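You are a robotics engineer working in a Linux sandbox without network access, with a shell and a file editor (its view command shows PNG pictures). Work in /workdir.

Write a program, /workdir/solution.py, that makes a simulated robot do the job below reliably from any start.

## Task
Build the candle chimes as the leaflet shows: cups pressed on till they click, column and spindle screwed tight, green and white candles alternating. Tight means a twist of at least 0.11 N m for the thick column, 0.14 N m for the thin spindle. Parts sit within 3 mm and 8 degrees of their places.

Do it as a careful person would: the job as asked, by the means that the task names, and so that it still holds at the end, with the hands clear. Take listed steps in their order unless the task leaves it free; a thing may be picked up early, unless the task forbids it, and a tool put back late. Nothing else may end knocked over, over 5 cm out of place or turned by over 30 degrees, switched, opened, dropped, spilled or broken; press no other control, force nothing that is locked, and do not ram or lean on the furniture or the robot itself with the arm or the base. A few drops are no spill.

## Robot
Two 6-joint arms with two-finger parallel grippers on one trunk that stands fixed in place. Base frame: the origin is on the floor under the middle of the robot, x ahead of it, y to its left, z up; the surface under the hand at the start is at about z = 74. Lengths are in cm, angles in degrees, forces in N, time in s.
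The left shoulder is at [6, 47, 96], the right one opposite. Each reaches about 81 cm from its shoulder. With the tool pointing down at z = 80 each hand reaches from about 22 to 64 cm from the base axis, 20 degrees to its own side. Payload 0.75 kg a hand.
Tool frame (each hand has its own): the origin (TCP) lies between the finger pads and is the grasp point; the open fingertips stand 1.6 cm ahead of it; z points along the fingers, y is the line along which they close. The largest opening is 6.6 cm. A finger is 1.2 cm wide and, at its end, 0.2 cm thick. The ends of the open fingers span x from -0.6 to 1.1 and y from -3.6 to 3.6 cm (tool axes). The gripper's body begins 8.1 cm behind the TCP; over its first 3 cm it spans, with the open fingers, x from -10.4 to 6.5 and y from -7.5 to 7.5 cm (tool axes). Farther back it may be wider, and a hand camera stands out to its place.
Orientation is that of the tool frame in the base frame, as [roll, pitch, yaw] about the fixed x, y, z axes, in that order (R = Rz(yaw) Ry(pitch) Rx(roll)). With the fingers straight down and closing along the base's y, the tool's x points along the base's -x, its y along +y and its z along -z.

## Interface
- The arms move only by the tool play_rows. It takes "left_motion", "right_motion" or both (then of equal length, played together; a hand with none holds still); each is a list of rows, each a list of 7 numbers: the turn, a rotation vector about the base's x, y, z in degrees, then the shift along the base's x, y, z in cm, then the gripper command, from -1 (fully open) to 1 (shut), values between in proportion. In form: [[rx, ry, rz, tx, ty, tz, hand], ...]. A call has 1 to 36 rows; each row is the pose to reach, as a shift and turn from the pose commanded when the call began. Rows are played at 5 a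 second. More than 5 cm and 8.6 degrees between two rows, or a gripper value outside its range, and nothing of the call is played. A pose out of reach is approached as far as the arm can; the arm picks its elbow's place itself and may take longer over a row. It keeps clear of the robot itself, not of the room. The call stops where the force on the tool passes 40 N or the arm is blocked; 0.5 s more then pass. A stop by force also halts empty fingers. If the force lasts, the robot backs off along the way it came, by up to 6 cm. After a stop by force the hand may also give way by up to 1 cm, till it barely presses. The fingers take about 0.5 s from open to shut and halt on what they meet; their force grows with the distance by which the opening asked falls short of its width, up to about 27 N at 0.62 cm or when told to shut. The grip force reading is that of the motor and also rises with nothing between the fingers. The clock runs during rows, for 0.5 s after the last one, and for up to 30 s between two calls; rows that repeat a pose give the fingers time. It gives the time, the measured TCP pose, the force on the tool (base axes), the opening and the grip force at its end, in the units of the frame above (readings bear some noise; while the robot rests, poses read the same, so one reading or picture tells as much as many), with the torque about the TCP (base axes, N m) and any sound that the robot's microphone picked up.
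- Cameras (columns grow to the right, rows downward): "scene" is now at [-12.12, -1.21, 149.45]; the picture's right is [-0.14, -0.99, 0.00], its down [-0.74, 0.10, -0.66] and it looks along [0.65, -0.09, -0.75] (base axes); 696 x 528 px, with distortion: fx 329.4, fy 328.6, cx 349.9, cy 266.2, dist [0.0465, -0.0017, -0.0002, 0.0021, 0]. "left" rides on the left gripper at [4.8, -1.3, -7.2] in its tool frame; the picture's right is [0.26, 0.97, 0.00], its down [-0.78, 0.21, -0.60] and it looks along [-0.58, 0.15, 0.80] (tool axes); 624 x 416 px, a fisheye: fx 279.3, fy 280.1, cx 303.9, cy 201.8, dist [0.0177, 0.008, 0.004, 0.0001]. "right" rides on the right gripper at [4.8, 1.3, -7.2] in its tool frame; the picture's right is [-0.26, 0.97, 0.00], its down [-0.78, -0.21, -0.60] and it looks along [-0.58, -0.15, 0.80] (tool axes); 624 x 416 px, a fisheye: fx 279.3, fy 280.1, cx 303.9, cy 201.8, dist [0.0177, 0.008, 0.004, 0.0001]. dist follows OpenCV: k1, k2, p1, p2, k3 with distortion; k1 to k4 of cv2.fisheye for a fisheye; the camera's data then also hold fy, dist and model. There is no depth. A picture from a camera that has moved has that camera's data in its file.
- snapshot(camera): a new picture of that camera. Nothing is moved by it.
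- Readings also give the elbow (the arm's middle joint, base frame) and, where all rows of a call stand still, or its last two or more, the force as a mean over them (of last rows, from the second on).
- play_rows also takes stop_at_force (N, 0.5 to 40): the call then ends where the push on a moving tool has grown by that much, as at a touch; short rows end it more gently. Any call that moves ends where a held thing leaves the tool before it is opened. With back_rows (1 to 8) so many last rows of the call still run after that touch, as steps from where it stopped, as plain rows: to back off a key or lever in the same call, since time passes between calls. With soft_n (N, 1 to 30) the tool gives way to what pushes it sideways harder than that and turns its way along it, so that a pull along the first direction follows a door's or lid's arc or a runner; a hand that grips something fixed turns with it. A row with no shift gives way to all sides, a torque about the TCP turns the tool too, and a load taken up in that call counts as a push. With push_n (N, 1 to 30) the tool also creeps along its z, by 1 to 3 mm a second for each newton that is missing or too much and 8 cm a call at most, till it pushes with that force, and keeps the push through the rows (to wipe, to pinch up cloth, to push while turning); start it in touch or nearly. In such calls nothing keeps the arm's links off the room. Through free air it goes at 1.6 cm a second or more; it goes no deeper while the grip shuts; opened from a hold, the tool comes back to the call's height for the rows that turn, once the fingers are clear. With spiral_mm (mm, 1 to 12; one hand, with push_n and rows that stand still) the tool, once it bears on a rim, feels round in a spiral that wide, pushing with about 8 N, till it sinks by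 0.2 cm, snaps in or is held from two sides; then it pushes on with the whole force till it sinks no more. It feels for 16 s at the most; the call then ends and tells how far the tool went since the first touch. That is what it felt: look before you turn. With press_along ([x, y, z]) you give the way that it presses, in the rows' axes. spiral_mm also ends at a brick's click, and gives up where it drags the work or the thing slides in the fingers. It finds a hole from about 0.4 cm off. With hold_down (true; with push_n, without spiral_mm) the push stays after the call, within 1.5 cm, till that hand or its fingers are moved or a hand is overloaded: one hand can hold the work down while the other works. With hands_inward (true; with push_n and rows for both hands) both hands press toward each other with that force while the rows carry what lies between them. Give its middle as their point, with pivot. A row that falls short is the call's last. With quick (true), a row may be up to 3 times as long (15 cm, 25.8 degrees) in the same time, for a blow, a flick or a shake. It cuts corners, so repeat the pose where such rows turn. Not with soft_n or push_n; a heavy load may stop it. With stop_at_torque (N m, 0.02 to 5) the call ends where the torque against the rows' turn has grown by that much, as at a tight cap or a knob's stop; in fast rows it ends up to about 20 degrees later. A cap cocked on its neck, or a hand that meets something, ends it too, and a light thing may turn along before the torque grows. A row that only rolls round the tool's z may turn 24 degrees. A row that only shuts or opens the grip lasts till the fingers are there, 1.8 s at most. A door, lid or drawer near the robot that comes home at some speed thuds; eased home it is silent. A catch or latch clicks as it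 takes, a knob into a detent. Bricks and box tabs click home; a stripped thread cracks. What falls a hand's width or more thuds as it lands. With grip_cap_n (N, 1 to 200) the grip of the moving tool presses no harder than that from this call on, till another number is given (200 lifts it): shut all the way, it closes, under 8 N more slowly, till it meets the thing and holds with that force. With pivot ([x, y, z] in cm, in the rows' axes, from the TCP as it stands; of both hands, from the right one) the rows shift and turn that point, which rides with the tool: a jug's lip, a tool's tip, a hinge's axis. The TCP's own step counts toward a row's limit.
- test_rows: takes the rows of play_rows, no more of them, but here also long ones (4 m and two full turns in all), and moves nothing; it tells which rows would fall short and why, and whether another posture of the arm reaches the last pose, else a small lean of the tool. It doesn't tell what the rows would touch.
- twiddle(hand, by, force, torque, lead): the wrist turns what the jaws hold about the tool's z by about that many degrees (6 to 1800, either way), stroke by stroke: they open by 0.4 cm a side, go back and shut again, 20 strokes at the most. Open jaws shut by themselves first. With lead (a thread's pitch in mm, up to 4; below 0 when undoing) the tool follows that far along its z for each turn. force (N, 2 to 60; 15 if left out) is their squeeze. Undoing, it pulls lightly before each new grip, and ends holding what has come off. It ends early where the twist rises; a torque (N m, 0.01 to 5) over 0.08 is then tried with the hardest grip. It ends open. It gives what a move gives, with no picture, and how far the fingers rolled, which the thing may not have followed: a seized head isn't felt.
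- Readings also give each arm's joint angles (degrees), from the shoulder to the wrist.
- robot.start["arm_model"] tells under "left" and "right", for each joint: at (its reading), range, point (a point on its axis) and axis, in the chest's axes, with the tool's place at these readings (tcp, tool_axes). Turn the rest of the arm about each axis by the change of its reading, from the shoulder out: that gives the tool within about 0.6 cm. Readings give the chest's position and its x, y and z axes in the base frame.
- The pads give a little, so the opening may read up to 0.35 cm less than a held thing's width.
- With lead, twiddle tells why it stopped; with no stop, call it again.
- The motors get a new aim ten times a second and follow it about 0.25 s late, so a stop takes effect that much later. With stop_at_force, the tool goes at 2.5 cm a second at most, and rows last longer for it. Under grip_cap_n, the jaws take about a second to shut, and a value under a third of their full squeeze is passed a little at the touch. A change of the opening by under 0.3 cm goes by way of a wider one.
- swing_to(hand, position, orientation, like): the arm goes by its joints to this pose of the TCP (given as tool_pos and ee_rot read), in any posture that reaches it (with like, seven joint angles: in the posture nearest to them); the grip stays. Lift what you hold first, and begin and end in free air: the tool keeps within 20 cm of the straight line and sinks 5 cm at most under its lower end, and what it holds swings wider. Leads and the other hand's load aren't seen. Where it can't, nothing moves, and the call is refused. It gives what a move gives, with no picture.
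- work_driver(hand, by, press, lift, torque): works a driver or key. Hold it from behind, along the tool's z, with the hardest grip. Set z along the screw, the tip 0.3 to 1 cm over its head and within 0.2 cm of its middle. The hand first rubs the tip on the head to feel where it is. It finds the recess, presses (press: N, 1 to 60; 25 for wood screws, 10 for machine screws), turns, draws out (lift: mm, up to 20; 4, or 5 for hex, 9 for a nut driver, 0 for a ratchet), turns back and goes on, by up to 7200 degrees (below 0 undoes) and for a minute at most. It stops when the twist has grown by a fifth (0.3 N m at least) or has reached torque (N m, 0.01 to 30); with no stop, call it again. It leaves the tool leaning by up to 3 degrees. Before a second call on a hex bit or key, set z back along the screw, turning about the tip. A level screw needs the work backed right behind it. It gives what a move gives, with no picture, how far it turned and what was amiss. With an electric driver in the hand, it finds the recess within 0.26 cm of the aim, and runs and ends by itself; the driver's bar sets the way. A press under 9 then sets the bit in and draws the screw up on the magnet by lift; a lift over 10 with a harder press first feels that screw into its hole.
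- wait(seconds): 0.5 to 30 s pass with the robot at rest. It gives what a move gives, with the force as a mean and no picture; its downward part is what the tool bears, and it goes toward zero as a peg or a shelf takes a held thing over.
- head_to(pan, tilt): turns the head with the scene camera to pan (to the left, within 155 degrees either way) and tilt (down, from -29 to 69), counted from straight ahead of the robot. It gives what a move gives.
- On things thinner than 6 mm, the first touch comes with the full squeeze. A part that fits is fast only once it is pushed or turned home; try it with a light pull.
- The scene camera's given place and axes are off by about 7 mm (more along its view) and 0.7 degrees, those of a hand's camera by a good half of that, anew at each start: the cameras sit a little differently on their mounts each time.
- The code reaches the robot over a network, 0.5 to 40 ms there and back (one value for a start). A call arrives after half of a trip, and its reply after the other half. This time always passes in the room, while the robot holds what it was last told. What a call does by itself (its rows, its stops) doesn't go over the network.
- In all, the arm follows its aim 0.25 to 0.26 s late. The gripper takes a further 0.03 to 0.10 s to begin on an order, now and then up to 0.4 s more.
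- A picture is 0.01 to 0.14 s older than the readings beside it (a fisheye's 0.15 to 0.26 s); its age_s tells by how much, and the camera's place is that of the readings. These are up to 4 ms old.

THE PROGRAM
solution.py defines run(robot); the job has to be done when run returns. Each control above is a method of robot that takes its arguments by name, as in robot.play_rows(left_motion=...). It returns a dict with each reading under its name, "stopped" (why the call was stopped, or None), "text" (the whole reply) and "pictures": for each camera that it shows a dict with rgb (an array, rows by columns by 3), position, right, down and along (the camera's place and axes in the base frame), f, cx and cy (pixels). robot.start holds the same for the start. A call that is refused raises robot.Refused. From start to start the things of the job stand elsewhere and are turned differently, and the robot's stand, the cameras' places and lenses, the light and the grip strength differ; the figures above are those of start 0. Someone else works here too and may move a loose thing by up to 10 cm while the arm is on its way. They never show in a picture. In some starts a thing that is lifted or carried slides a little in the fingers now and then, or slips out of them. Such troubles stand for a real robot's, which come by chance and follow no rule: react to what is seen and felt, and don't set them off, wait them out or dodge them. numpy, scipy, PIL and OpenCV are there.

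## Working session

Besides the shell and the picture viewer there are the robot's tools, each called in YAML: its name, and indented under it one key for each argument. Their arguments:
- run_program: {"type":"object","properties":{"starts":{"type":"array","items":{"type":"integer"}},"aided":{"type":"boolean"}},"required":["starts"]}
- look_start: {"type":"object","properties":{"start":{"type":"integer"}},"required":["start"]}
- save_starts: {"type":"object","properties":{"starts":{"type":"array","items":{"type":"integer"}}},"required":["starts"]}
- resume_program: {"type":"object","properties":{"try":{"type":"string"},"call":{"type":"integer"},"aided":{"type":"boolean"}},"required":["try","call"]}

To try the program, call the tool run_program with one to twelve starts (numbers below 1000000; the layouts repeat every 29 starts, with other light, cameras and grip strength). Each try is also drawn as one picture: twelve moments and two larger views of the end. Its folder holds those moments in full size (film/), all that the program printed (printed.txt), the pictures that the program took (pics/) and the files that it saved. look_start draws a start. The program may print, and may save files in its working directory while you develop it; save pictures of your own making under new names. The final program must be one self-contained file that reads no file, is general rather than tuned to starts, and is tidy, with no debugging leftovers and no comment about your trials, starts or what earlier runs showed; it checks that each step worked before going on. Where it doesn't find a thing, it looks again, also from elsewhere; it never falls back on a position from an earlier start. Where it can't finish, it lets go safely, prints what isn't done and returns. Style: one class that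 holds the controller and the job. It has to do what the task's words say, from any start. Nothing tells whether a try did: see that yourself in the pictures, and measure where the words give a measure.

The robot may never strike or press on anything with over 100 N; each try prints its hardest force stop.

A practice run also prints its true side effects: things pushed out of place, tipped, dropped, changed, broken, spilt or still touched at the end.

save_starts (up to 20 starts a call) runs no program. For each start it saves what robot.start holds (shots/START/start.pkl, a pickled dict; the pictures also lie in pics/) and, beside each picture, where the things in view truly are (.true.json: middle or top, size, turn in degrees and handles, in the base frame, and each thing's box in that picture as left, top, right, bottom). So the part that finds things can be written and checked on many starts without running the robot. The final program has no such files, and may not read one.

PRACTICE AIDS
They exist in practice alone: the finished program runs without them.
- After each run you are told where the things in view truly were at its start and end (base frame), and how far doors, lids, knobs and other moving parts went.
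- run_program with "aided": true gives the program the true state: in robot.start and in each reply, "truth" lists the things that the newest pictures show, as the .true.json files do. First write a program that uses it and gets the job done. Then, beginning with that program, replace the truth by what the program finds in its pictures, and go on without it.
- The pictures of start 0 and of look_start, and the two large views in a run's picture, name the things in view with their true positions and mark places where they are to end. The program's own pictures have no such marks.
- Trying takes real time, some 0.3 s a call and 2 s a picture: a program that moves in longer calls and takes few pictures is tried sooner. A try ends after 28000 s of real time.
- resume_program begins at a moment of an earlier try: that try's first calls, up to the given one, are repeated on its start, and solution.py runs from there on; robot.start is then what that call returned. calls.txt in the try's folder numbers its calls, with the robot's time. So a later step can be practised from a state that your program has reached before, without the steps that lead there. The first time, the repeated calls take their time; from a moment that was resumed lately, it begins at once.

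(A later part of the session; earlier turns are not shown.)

```bash
cd /workdir; cat src/f_job.py
```

```text
    # ---- Handling parts ----

    @staticmethod
    def new_seat(kind, parent, shift, turns=None, material=None):
        """A place for a part, with a penalty for each turn about it.

        It is on the table, in a holder or, if it is final, on another part.
        """
        seat = SimpleNamespace(kind=kind, parent=parent, local=pose(shift), material=material,
                               turns=turns or dict.fromkeys(ALL_ROUND, 0), entry=0, tilt=55,
                               final=bool(parent) and not parent.holds)
        if seat.final:
            seat.entry, seat.tilt = PARTS[kind].entry, PARTS[kind].tilt
        elif parent:
            seat.entry = parent.shape.bounds[1, 2] - shift[2]
        seat.threaded = seat.final and PARTS[kind].torque > 0
        return seat

    def occupant(self, seat):
        return next((thing for thing in self.kit if thing.seat is seat), None)

    def offset(self, thing, seat):
        """A thing's pose in the axes of a seat."""
        return inverse(self.where(seat)) @ self.where(thing)

    def headroom(self, thing, tool):
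        """How far a tool has to rise for its fingertips to be above a thing."""
        return self.cloud(thing)[:, 2].max() + 0.2 - fingertips(tool, 3)[:, 2].min()

    @staticmethod
    def is_fast(thing):
        return bool(thing.seat) and thing.kind in ("cup", "column", "bar", "spindle")

    def unsettle(self, thing, amount):
        """A thing may have moved by about so many cm, in the ways that are open to it."""
        yaw = 10 * (thing.period > 0)
        if thing.parent in self.arms:
            ways = [10, 20, yaw, 0.8, 0.5, 0.8]
        elif self.is_fast(thing):
            ways = [0, 0, yaw, 0, 0, 0]
        elif thing.seat:
            ways = [5, 5, 3 * yaw, 0.2, 0.2, 0.3]
        elif lean(self.where(thing)) > 4 or thing.parent:
            ways = [6, 6, 10, 1, 1, 0.3]
        else:
            ways = [0, 0, yaw, 1, 1, 0]
        self.loosen(thing, np.multiply(ways, amount))

    def jolt(self, amount):
        """The foot may have slid by about so many cm, and what can turn on it may have turned."""
        self.loosen(self.foot, [0, 0, 18 * amount, amount, amount, 0])
        for thing in self.kit:
            if thing.seat and thing.period and not (thing.kind == "bar" and self.riders(thing)):
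                play = 0.5 if self.is_fast(thing) else 2
                self.loosen(thing, [play, play, 4, 0, 0, 0])
                thing.turned = True

    def confirm(self, arm, *things):
        """Looks, and makes sure that these things are where they should be, or close by."""
        view = self.observe(arm)
        for thing in things:
            for item in reversed(list(self.lineage(thing))):
                if thing in view.seen or item in view.seen:
                    continue
                fit, hinted = self.look_around(view, item), item.parent is arm or item.seat
                item.sure = (not fit or fit.good or fit.edges.share < 0.25 or self.is_fast(item)
                             or bool(hinted) and fit.score > 0.27)
                if not item.sure:
                    if not hinted:
                        self.lose(item)
                    raise RuntimeError(f"{item.name} is not where it was")

    def look_around(self, view, thing):
        """Fits a thing that may have moved; its pose is changed only on clear evidence."""
        before = self.covariance.copy(), thing.local
        self.unsettle(thing, 0.7)
        solid, others = self.with_riders(view, thing)
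        if (thing.parent in self.arms or thing.period) and outline(view, solid, self.where(thing), others):
            self.examine(view, thing)
        fit = self.match(view, thing, solid, self.where(thing), others)
        if fit and fit.good and (fit.edges.share > 0.3 or fit.score > 0.52):
            return self.learn(view, fit)
        self.covariance, thing.local = before
        return fit

    def take(self, arm, thing, grasp):
        """Shuts the fingers on a thing."""
        def goal(lift):
            return raised(self.where(thing) @ grasp.pose, lift)

        def look(amount):
            self.unsettle(thing, amount)
            thing.turned = thing.turned or self.is_lying(thing)
            self.confirm(arm, thing)
            if np.linalg.norm(twist_between(planned, goal(0)) / [8, 8, 8, 1, 1, 1]) > 1.4:
                raise RuntimeError(f"{thing.name} has shifted")

        planned = goal(0)
        headroom = self.headroom(thing, planned)
        arm.opening = grasp.width + 1.6
        self.travel(arm, goal(headroom + 2.5))
        look(0.15)
        if np.linalg.norm(twist_between(self.where(arm), goal(0))[3:5]) > 0.3:
            self.settle(arm, goal(headroom + 1), 0.3)
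        self.line(arm, goal(0.8), 1.5, rest=1)
        look(0.03)
        low = fingertips(planned, grasp.width)[:, 2].min() < TABLE + 0.4
        arm.opening = grasp.width + (1.1 if low else 1.6)
        self.settle(arm, goal(0), 0.1 if thing.torque else 0.13, pace=0.4, upright=0.9 if low else 0.5)
        if low and self.reading[arm.name + "_force"][2] > 11:
            self.rise(arm, 0.1)
        self.shut(arm, thing, grasp)
        self.attach(thing, arm, self.where(thing), np.zeros(6))
        self.unsettle(thing, 0.15)

    def shut(self, arm, thing, grasp):
        if abs(self.grip(arm, 0) - grasp.width) > min(0.5, 0.6 * grasp.width):
            self.grip(arm, grasp.width + 1.6)
            self.unsettle(thing, 0.7)
            thing.sure = False
            raise RuntimeError(f"the fingers have missed {thing.name}")

    def pick(self, arm, thing, grasp):
        """Takes a thing, draws it out of its holder and measures how it sits in the fingers."""
        depth = thing.parent.shape.bounds[1, 2] if thing.parent else max(1, thing.entry - 0.7)
        self.take(arm, thing, grasp)
        self.rise(arm, depth + 1.5, 0.8)
        self.confirm(arm, thing)

    def let_go(self, arm, thing, parent, place):
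        """Takes most of the push off a thing and opens the fingers as far as there is room."""
        width, tool = self.opening(arm), self.where(arm)
        points = off_axis(place, self.obstacles(thing))
        points = points[points[:, 2] > fingertips(tool, width)[:, 2].min() + 0.1]
        self.attach(thing, parent, place, np.zeros(6))
        if thing.tight:
            # The grip is eased first, so that the wrist cannot undo the thread as it unwinds.
            arm.opening = width + 0.45
            self.play(arm, [arm.aim])
        self.play(arm, [0.4 * arm.aim + 0.6 * self.holding_aim(arm)])
        self.grip(arm, width + (1.6 if self.clearance(arm, tool, width + 1.6, points) > 0.6 else 0.9))

    def misfit(self, arm, thing, seat, amount):
        """Looks how far a held thing is beside and above a seat; both may have moved a little."""
        self.unsettle(thing, amount)
        for item in self.lineage(seat.parent):
            self.unsettle(item, amount / 3)
        self.confirm(arm, thing, seat.parent)
        local = self.offset(thing, seat)
        at_mouth = carry(local, EZ * max(0, seat.entry - local[2, 3]))
        return np.linalg.norm(at_mouth[:2]), local[2, 3]

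    def lower(self, arm, thing, seat):
        """Brings a held thing down onto a seat; False if this grip does not allow that."""
        def goal(lift):
            return self.where(seat) @ pose(trial + EZ * lift, EZ * turn) @ inverse(thing.local)

        def look(amount):
            self.misfit(arm, thing, seat, amount)
            if np.linalg.norm(twist_between(planned, goal(0)) / [7, 7, 20, 3, 3, 3]) > 1:
                raise RuntimeError(f"{thing.name} or its seat has shifted")

        grasp = SimpleNamespace(pose=inverse(thing.local), width=self.opening(arm))
        effort, turn = self.best_turn(arm, grasp, seat, self.obstacles(thing), {})
        if effort == np.inf or lean(thing.local) < 175 - seat.tilt or not self.is_firm(thing, grasp, seat):
            return False
        # After two misses it is tried a little beside the seat's middle, each time on another side.
        trial = spin(EZ, 137 * thing.misses)[:3, 0] * 0.14 * (thing.misses > 1)
        if seat.threaded:
            turn += arm.side * self.joints_for(arm, goal(0))[5] + 155
        planned = goal(0)
        self.travel(arm, goal(seat.entry + 2))
        look(0.15)
        if seat.parent is None:
            self.line(arm, goal(-0.15), 0.4, free=False)
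            return True
        self.settle(arm, goal(seat.entry + 0.7), 0.2, 3)
        look(0.03)
        self.settle(arm, goal(seat.entry + 0.5), 0.1, 4)
        if self.press(arm, thing, seat, goal):
            return True
        thing.misses += 1
        self.rise(arm, seat.entry + 1 - self.offset(thing, seat)[2, 3], 0.6)
        self.jolt(0.1)
        self.misfit(arm, thing, seat, 0.15)
        if thing.misses % 3 == 2:
            self.jolt(0.5)
            self.visit(self.middle(seat.parent))
        raise RuntimeError(f"{thing.name} has not gone onto its seat")

    def press(self, arm, thing, seat, goal):
        """Pushes a held thing home in stages, each only if it has entered; tells if it got there."""
        clicks = self.clicks
        stages = [seat.entry - depth for depth in (0.9, 1.8) if seat.entry > 1.3 * depth]
        stages += [-thing.push - more for more in (0, 0.5, 0.9)]
        for count, stage in enumerate(stages):
            self.line(arm, goal(stage), 0.5 if seat.entry - stage > 4 else 0.3, free=False)
            if thing.kind == "cup" and self.clicks > clicks:
                return True
            aside, above = self.misfit(arm, thing, seat, 0.08)
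            if seat.threaded:
                return aside < 0.17 and above < seat.entry + 0.1
            # The wheel gives way under a striker that stands on its rim.
            entered = 0.3 if thing.kind != "striker" else 1.1 if count else 0.4
            if aside > 0.4 or above > seat.entry - entered or lean(self.offset(thing, seat)) > 8:
                return False
            if thing.kind != "cup" and above < (0.45 if stage == stages[-1] else 0.25) and stage <= 0:
                return True
        return False

    def screw(self, arm, thing, seat):
        """Runs a part down its thread, stroke by stroke, and then twists it tight."""
        grasp, snug = next(self.grasps(thing, (0,))), False
        height = self.offset(thing, seat)[2, 3]
        for _ in range(16):
            self.attach(thing, seat.parent, raised(self.where(seat), height), np.zeros(6))
            thing.seat = seat
            if snug:
                twist = self.tighten(arm)
                thing.tight, snug = twist > thing.torque, twist > 0.05
            else:
                snug = not all(self.roll(arm, angle, stop_at_torque=0.09) and self.twist(arm) < 0.08
                               for angle in (0, 163) if angle > arm.side * arm.aim[5])
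            if self.opening(arm) < 1:
                self.jolt(1)
                self.foot.sure = thing.tight = False
                raise RuntimeError(f"{thing.name} has left the fingers")
            if thing.tight:
                return
            self.let_go(arm, thing, seat.parent, raised(self.where(thing), -min(0.09, height)))
            arm.opening = 4.6
            self.roll(arm, -163)
            self.loosen(thing, [0.5, 0.5, 0, 0.02, 0.02, 0.06])
            self.jolt(0.3)
            self.confirm(arm, self.foot, thing)
            height, yaw = self.offset(thing, seat)[2, 3], heading(-self.where(arm)[:2, 0])
            point = self.where(thing)[:3, 3] + EZ * grasp.pose[2, 3]
            self.settle(arm, downward(point, yaw) @ pose(-EX * (0.27 if snug else 0.13)), 0.1, 4)
            self.shut(arm, thing, grasp)
        raise LookupError(f"{thing.name} does not come tight")

    def twist(self, arm):
        """The clockwise torque that the hand puts on a thing, with the wrist's friction taken off."""
        return -self.read_pose(arm)[:3, 2] @ self.reading[arm.name + "_ft_torque"] - WRIST_FRICTION

    def tighten(self, arm):
        """Twists on in small steps and gives the greatest twist felt.

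        A stop on torque would not do here: the wrist springs back from it and undoes the thread.
        """
        greatest = 0
        for _ in range(12):
            self.roll(arm, arm.side * arm.aim[5] + 7)
            greatest = max(greatest, self.twist(arm))
            if greatest > TIGHT or self.opening(arm) < 1.85:
                break
        return greatest

    def leave(self, arm, thing, seat):
        """Lets go of a thing on its seat, draws back and looks at it."""
        local, clicks = self.offset(thing, seat), self.clicks
        shift = local[:3, 3] * (0 if seat.parent else [1, 1, 0])
        place = self.where(seat) @ pose(shift, EZ * heading(local[:2, 0]) * (thing.period > 0))
        self.let_go(arm, thing, seat.parent, place)
        if seat.parent:
            thing.seat = seat if seat.final else None
            self.loosen(thing, np.multiply([1.5, 1.5, 0, 0.06, 0.06, 0.15], 1 - 0.6 * self.is_fast(thing)))
            self.jolt(0.25 if thing.torque else 0.05)
        else:
            self.tie(thing, self.dependence(arm, place[:3, 3]) * np.c_[[0, 0, thing.period > 0, 1, 1, 0]])
            self.unsettle(thing, 0.2)
        self.rise(arm, self.headroom(thing, self.where(arm)) + 1.5, 1.2)
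        if thing.kind == "cup" and self.clicks < clicks:
            self.unseat(thing)
        self.confirm(arm, thing)

    def unseat(self, thing):
        self.attach(thing, None, self.where(thing), [2, 2, 2, 0.1, 0.1, 0.1])
        thing.seat = None

    def sits_well(self, thing):
        local, middle = self.offset(thing, thing.seat), EZ * thing.shape.middle[2]
        return np.linalg.norm(carry(local, middle) - middle) < 0.3 and lean(local) < 8

    def put_down(self, arm, *seats):
        """Leaves what a hand holds on a free part of the table, standing if that can be done."""
        thing = self.load(arm)
        for seat in (*seats, *(seat for _, seat in self.resting_seats(thing, [arm], arm))):
            if thing.sure and self.lower(arm, thing, seat):
                self.leave(arm, thing, seat)
                return
        tool = self.laying_pose(arm, thing)
        self.travel(arm, raised(tool, 5))
        self.line(arm, tool, 0.5, free=False, stop_at_force=18)
        self.let_go(arm, thing, None, self.where(thing))
        self.lose(thing)
        self.line(arm, raised(self.where(arm) @ pose(-2 * EZ), 0.3), 0.7, rest=1)
        self.rise(arm, thing.shape.radius + 2.5)

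    def shift(self, thing, picks, next_arm):
        """Moves a thing to a free part of the table, upright if it can; tells if there was a way."""
        arms = [arm for arm in self.arms if any(way[1] is arm and way[0] < picks[0][0] + 1 for way in picks)]
        ways = [(*self.best_way(thing, picks, seat), penalty, [seat])
                for penalty, seat in self.resting_seats(thing, arms, next_arm)]
        if self.is_lying(thing):
            ways.append((*min(picks, key=lambda way: way[0] + way[2].tilt / 6), 12, []))
        effort, arm, grasp, _, seats = min(ways, key=lambda way: way[0] + way[3], default=[np.inf] * 5)
        if effort == np.inf:
            return next_arm is not picks[0][1] and self.shift(thing, picks, picks[0][1])
        self.pick(arm, thing, grasp)
        self.put_down(arm, *seats)
        return True

    # ---- The steps of the leaflet ----

    def take_stock(self, seat=None):
        """Frees the hands of all but a part for this seat, and makes sure of everything in doubt."""
        for arm in self.arms:
            thing = self.load(arm)
            if thing and not (thing.sure and seat and self.suits(thing, seat)):
                self.put_down(arm)
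        self.find_all()

    @staticmethod
    def suits(thing, seat):
        return thing.kind == seat.kind and seat.material in (None, thing.material) and not thing.seat

    def place_foot(self):
        """One move toward having the foot where both arms can work on it; True once it is there."""
        foot = self.foot
        self.take_stock()
        self.work_place = self.choose_work_place()
        way = self.work_place - self.where(foot)[:3, 3]
        if np.linalg.norm(way) > 1.5 and foot.relays < 3:
            screwing = min(self.arms, key=lambda arm: self.span(arm, self.work_place))
            for thing in self.in_the_way(self.work_place):
                picks = self.picks(thing)
                if picks and self.shift(thing, picks, screwing if thing.torque else picks[0][1]):
                    return False
            points = self.obstacles(foot, *self.riders(foot))
            places = [pose(way * share) @ self.where(foot) for share in np.linspace(0.2, 1, 5)]
            options = [(sum(self.effort(arm, place @ grasp.pose, 2, 3, points) for place in places) / 3
                        + effort, arm, grasp) for effort, arm, grasp in self.picks(foot)]
            effort, arm, grasp = min(options, key=lambda option: option[0], default=[np.inf] * 3)
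            if effort < np.inf:
                self.slide(arm, grasp, way)
                return False
        self.work_place = None
        return True

    def slide(self, arm, grasp, way):
        """Draws the foot over the table by its stud."""
        foot = self.foot
        self.take(arm, foot, grasp)
        self.line(arm, pose(way + 0.8 * unit(way) - 0.2 * EZ) @ self.where(arm), 0.8, free=False)
        foot.relays += 1
        self.let_go(arm, foot, None, resting(foot.shape, self.middle(foot), heading(self.where(foot)[:2, 0])))
        self.unsettle(foot, 0.5)
        foot.sure = False
        self.rise(arm, 7)
        self.observe(arm)

    def prepare(self, seat):
        """Chooses a part, arm and grasp for a seat; None if it first had to move something."""
        self.take_stock()
        spot = self.where(seat)[:3, 3]
        things = sorted((thing for thing in self.things if self.suits(thing, seat)),
                        key=lambda thing: (-thing.relays, np.linalg.norm(self.middle(thing) - spot)))
        for thing in things:
            picks = self.picks(thing)
            effort, arm, grasp = self.best_way(thing, picks, seat)
            awkward = picks and effort > picks[0][0] + 3
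            if awkward and thing.relays < 7 and self.relay(thing, picks, seat, effort):
                thing.relays += 1
                return None
            if effort < np.inf:
                return arm, thing, grasp
        self.make_room(things)
        return None

    def relay(self, thing, picks, seat, effort):
        """Moves a part to where it can be gripped better, if that beats the direct way's effort."""
        if thing.kind == "striker":
            return self.is_lying(thing) and self.shift(thing, picks, picks[0][1])
        any_pick = [(grasp.penalty, arm, grasp) for grasp in self.grasps(thing) for arm in self.arms]
        least, next_arm, _ = self.best_way(thing, any_pick, seat)
        detour = 3 + 5 * thing.relays + 4 * (thing.kind == "candle")
        worth_it = self.is_lying(thing) or effort > picks[0][0] + least + detour
        return worth_it and least < np.inf and self.shift(thing, picks, next_arm)

    def make_room(self, things):
        """No hand can bring one of these parts: looks at them anew, or moves a neighbour away."""
        things[0].misses += 1
        if things[0].misses % 3 == 1:
            self.lose(things[0])
            return
        neighbours = [(np.linalg.norm(self.middle(item) - self.middle(thing)), item) for thing in things
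                      for item in self.things if item.entry and not item.parent and item not in things]
        for distance, item in sorted(neighbours, key=lambda pair: pair[0]):
            if distance < 14 and item.relays < 2 and (picks := self.picks(item)):
                item.relays += 1
                if self.shift(item, picks, picks[0][1]):
                    return
        raise LookupError(f"no hand can bring {things[0].name} to its seat")

    def fill(self, seat):
        """One move toward having a part on a seat."""
        self.take_stock(seat)
        arm = next((arm for arm in self.arms if self.load(arm)), None)
        thing = self.occupant(seat)
        if thing:
            effort, arm, grasp = self.best_way(thing, self.picks(thing), seat)
            if effort == np.inf:
                raise LookupError(f"no hand can get at {thing.name}")
            self.take(arm, thing, grasp)
        else:
            if not arm:
                if not (plan := self.prepare(seat)):
                    return
                self.pick(*plan)
                arm = plan[0]
            thing = self.load(arm)
            if not (self.suits(thing, seat) and self.lower(arm, thing, seat)):
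                self.put_down(arm)
                return
        if seat.threaded:
            self.screw(arm, thing, seat)
        self.leave(arm, thing, seat)

    def is_done(self, seat):
        thing = self.occupant(seat)
        return thing and (thing.tight or not seat.threaded)

    def fill_seats(self):
        """One move toward having a part on each seat so far; True once they all sit well."""
        for seat in self.seats:
            thing = self.occupant(seat)
            loose = thing and not (self.is_fast(thing) or self.riders(thing))
            if loose and thing.sure and not self.sits_well(thing):
                self.unseat(thing)
            if not self.is_done(seat):
                self.fill(seat)
                return False
        certain = all(self.occupant(seat).sure for seat in self.seats)
        self.take_stock()
        return certain

    def square_bar(self, bar, spindle):
        """Pushes the clamped bar round with two open fingers till it lies between the cups.

        It is only ever pushed clockwise, which cannot undo a thread.
        """
        def surplus():
            return (heading(self.offset(bar, bar.seat)[:2, 0]) + 7) % 90 - 7

        self.take_stock()
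        if surplus() < 6 or bar.relays > 5:
            return True
        bar.relays += 1
        arm = min(self.arms, key=lambda arm: self.span(arm, self.middle(bar)) + 2 * (arm.parked > 0))
        tool = min((downward(self.where(bar)[:3, 3], heading(self.where(bar)[:2, 0]) + turn)
                    @ pose((-0.3, 0, -1.6)) for turn in (-30, 150)),
                   key=lambda tool: abs(arm.side * self.joints_for(arm, tool)[5] + 65))
        arm.opening = 5.4
        self.travel(arm, raised(tool, 11))
        self.settle(arm, raised(tool, 2), 0.25, pace=1.5)
        self.settle(arm, tool, 0.1, pace=0.5)
        self.grip(arm, arm.opening)
        slack = 24
        for _ in range(4):
            self.roll(arm, arm.side * arm.aim[5] + surplus() + slack, stop_at_torque=0.45)
            self.jolt(0.2)
            self.foot.turned = True
            self.confirm(arm, self.foot, bar)
            slack = 0
            if surplus() < 3.5:
                break
        self.roll(arm, arm.side * arm.aim[5] - 20)
        self.rise(arm, self.headroom(spindle, self.where(arm)) + 1.5)
        self.jolt(0.05)
        self.confirm(arm, self.foot, bar)
        return False

    def persist(self, step, *arguments):
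        """Repeats a step until it is done, drawing back after each mishap."""
        for _ in range(16):
            try:
                if step(*arguments):
                    return
            except (RuntimeError, self.robot.Refused) as mishap:
                print(f"Trying again: {mishap}.")
                self.draw_back()
        raise LookupError("too many mishaps")

    def draw_back(self):
        """Opens and raises a hand that is at work and carries nothing."""
        for arm in self.arms:
            if not arm.parked and not self.load(arm):
                self.grip(arm, arm.opening or self.opening(arm) + 1.6)
                self.rise(arm, 3)

    def mount(self, kind, parent, shift, turns=None, material=None):
        seat = self.new_seat(kind, parent, shift, turns, material)
        self.seats.append(seat)
        self.persist(self.fill_seats)
        return self.occupant(seat)

    def build(self):
        foot = self.foot
        crosswise = {turn: 3.5 * abs(np.cos(np.radians(turn))) ** 0.3 for turn in ALL_ROUND}
        self.persist(self.survey)
        self.persist(self.place_foot)
        pegs = [carry(spin(EZ, angle), [PEG_RADIUS, 0, 0.8]) for angle in range(45, 360, 90)]
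        side = min(self.arms, key=lambda arm: arm.parked).side
        cups = [self.mount("cup", foot, peg)
                for peg in sorted(pegs, key=lambda peg: side * carry(self.where(foot), peg)[1])]
        # Once the column stands, the foot cannot be drawn by its stud, nor can a hand reach across it.
        self.persist(self.place_foot)
        self.persist(self.prepare, self.new_seat("spindle", foot, EZ * 8.2))
        column = self.mount("column", foot, EZ * 1.4)
        # The bar is to lie between the cups, in the direction that leaves most room for the candles.
        # It is laid on a little short of that, since the spindle draws it along as it comes tight.
        toward = heading(carry(inverse(self.where(column)), self.arms[0].shoulder[:3, 3]))
        bar = self.mount("bar", column, EZ * 6.2, {
            turn + BAR_LEAD: 3 * np.sin(np.radians(turn - toward)) ** 2 for turn in range(0, 360, 90)})
        spindle = self.mount("spindle", column, EZ * 6.8)
        self.persist(self.square_bar, bar, spindle)
        for x in (-PIN_RADIUS, PIN_RADIUS):
            self.mount("bell", bar, (x, 0, 0.6))
        for cup in cups:
            angle = heading(carry(inverse(self.where(bar)), self.middle(cup)))
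            self.mount("candle", cup, EZ * 1.3, material="green" if angle % 180 < 90 else "white")
        wheel = self.mount("wheel", spindle, EZ * 6.4, {
            turn + heading(bar.local[:2, 0]): penalty for turn, penalty in crosswise.items()})
        for x in (-EYELET_RADIUS, EYELET_RADIUS):
            self.mount("striker", wheel, (x, 0, -5.3), crosswise)
        for thing in self.kit:
            thing.sure = thing.sure and (not thing.seat or self.is_fast(thing))
        self.persist(self.fill_seats)

    def clear_hands(self):
        self.draw_back()
        for arm in sorted(self.arms, key=lambda arm: arm.parked):
            if self.load(arm):
                self.put_down(arm)
            self.park(arm)
        return True

    def work(self):
        """Does the whole job; where it cannot, it leaves things safe and says what is missing."""
        for phase in (self.build, lambda: self.persist(self.clear_hands)):
            try:
                phase()
            except (LookupError, self.robot.Refused) as trouble:
                print(f"Cannot go on: {trouble}.")
        undone = [thing.name for thing in self.kit
                  if thing.entry and not (thing.seat and self.is_done(thing.seat))]
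        print(f"Not done: {', '.join(undone)}." if undone else "The chimes are built.")


def run(robot):
    ChimesBuilder(robot).work()
```

```bash
cd /workdir; cat dev/lg.sh; ls runs | tail -14; for s in 168 170 178 179; do echo == $s; grep -n "Trying again\|Cannot\|Not done" runs/054_start$s/printed.txt | cut -c1-140; done
```

```text
# lg.sh run from to [pattern]
awk -v a=$2 -v b=$3 '$1+0>=a && $1+0<=b' /workdir/runs/$1*/log.txt | grep -E "${4:-##|>>}" | sed -E 's/ +/ /g; s/\[ /[/g' | cut -c1-${5:-190}
053_start147
053_start152
054_start168
054_start169
054_start170
054_start171
054_start172
054_start173
054_start174
054_start175
054_start176
054_start177
054_start178
054_start179
== 168
== 170
== 178
== 179
```

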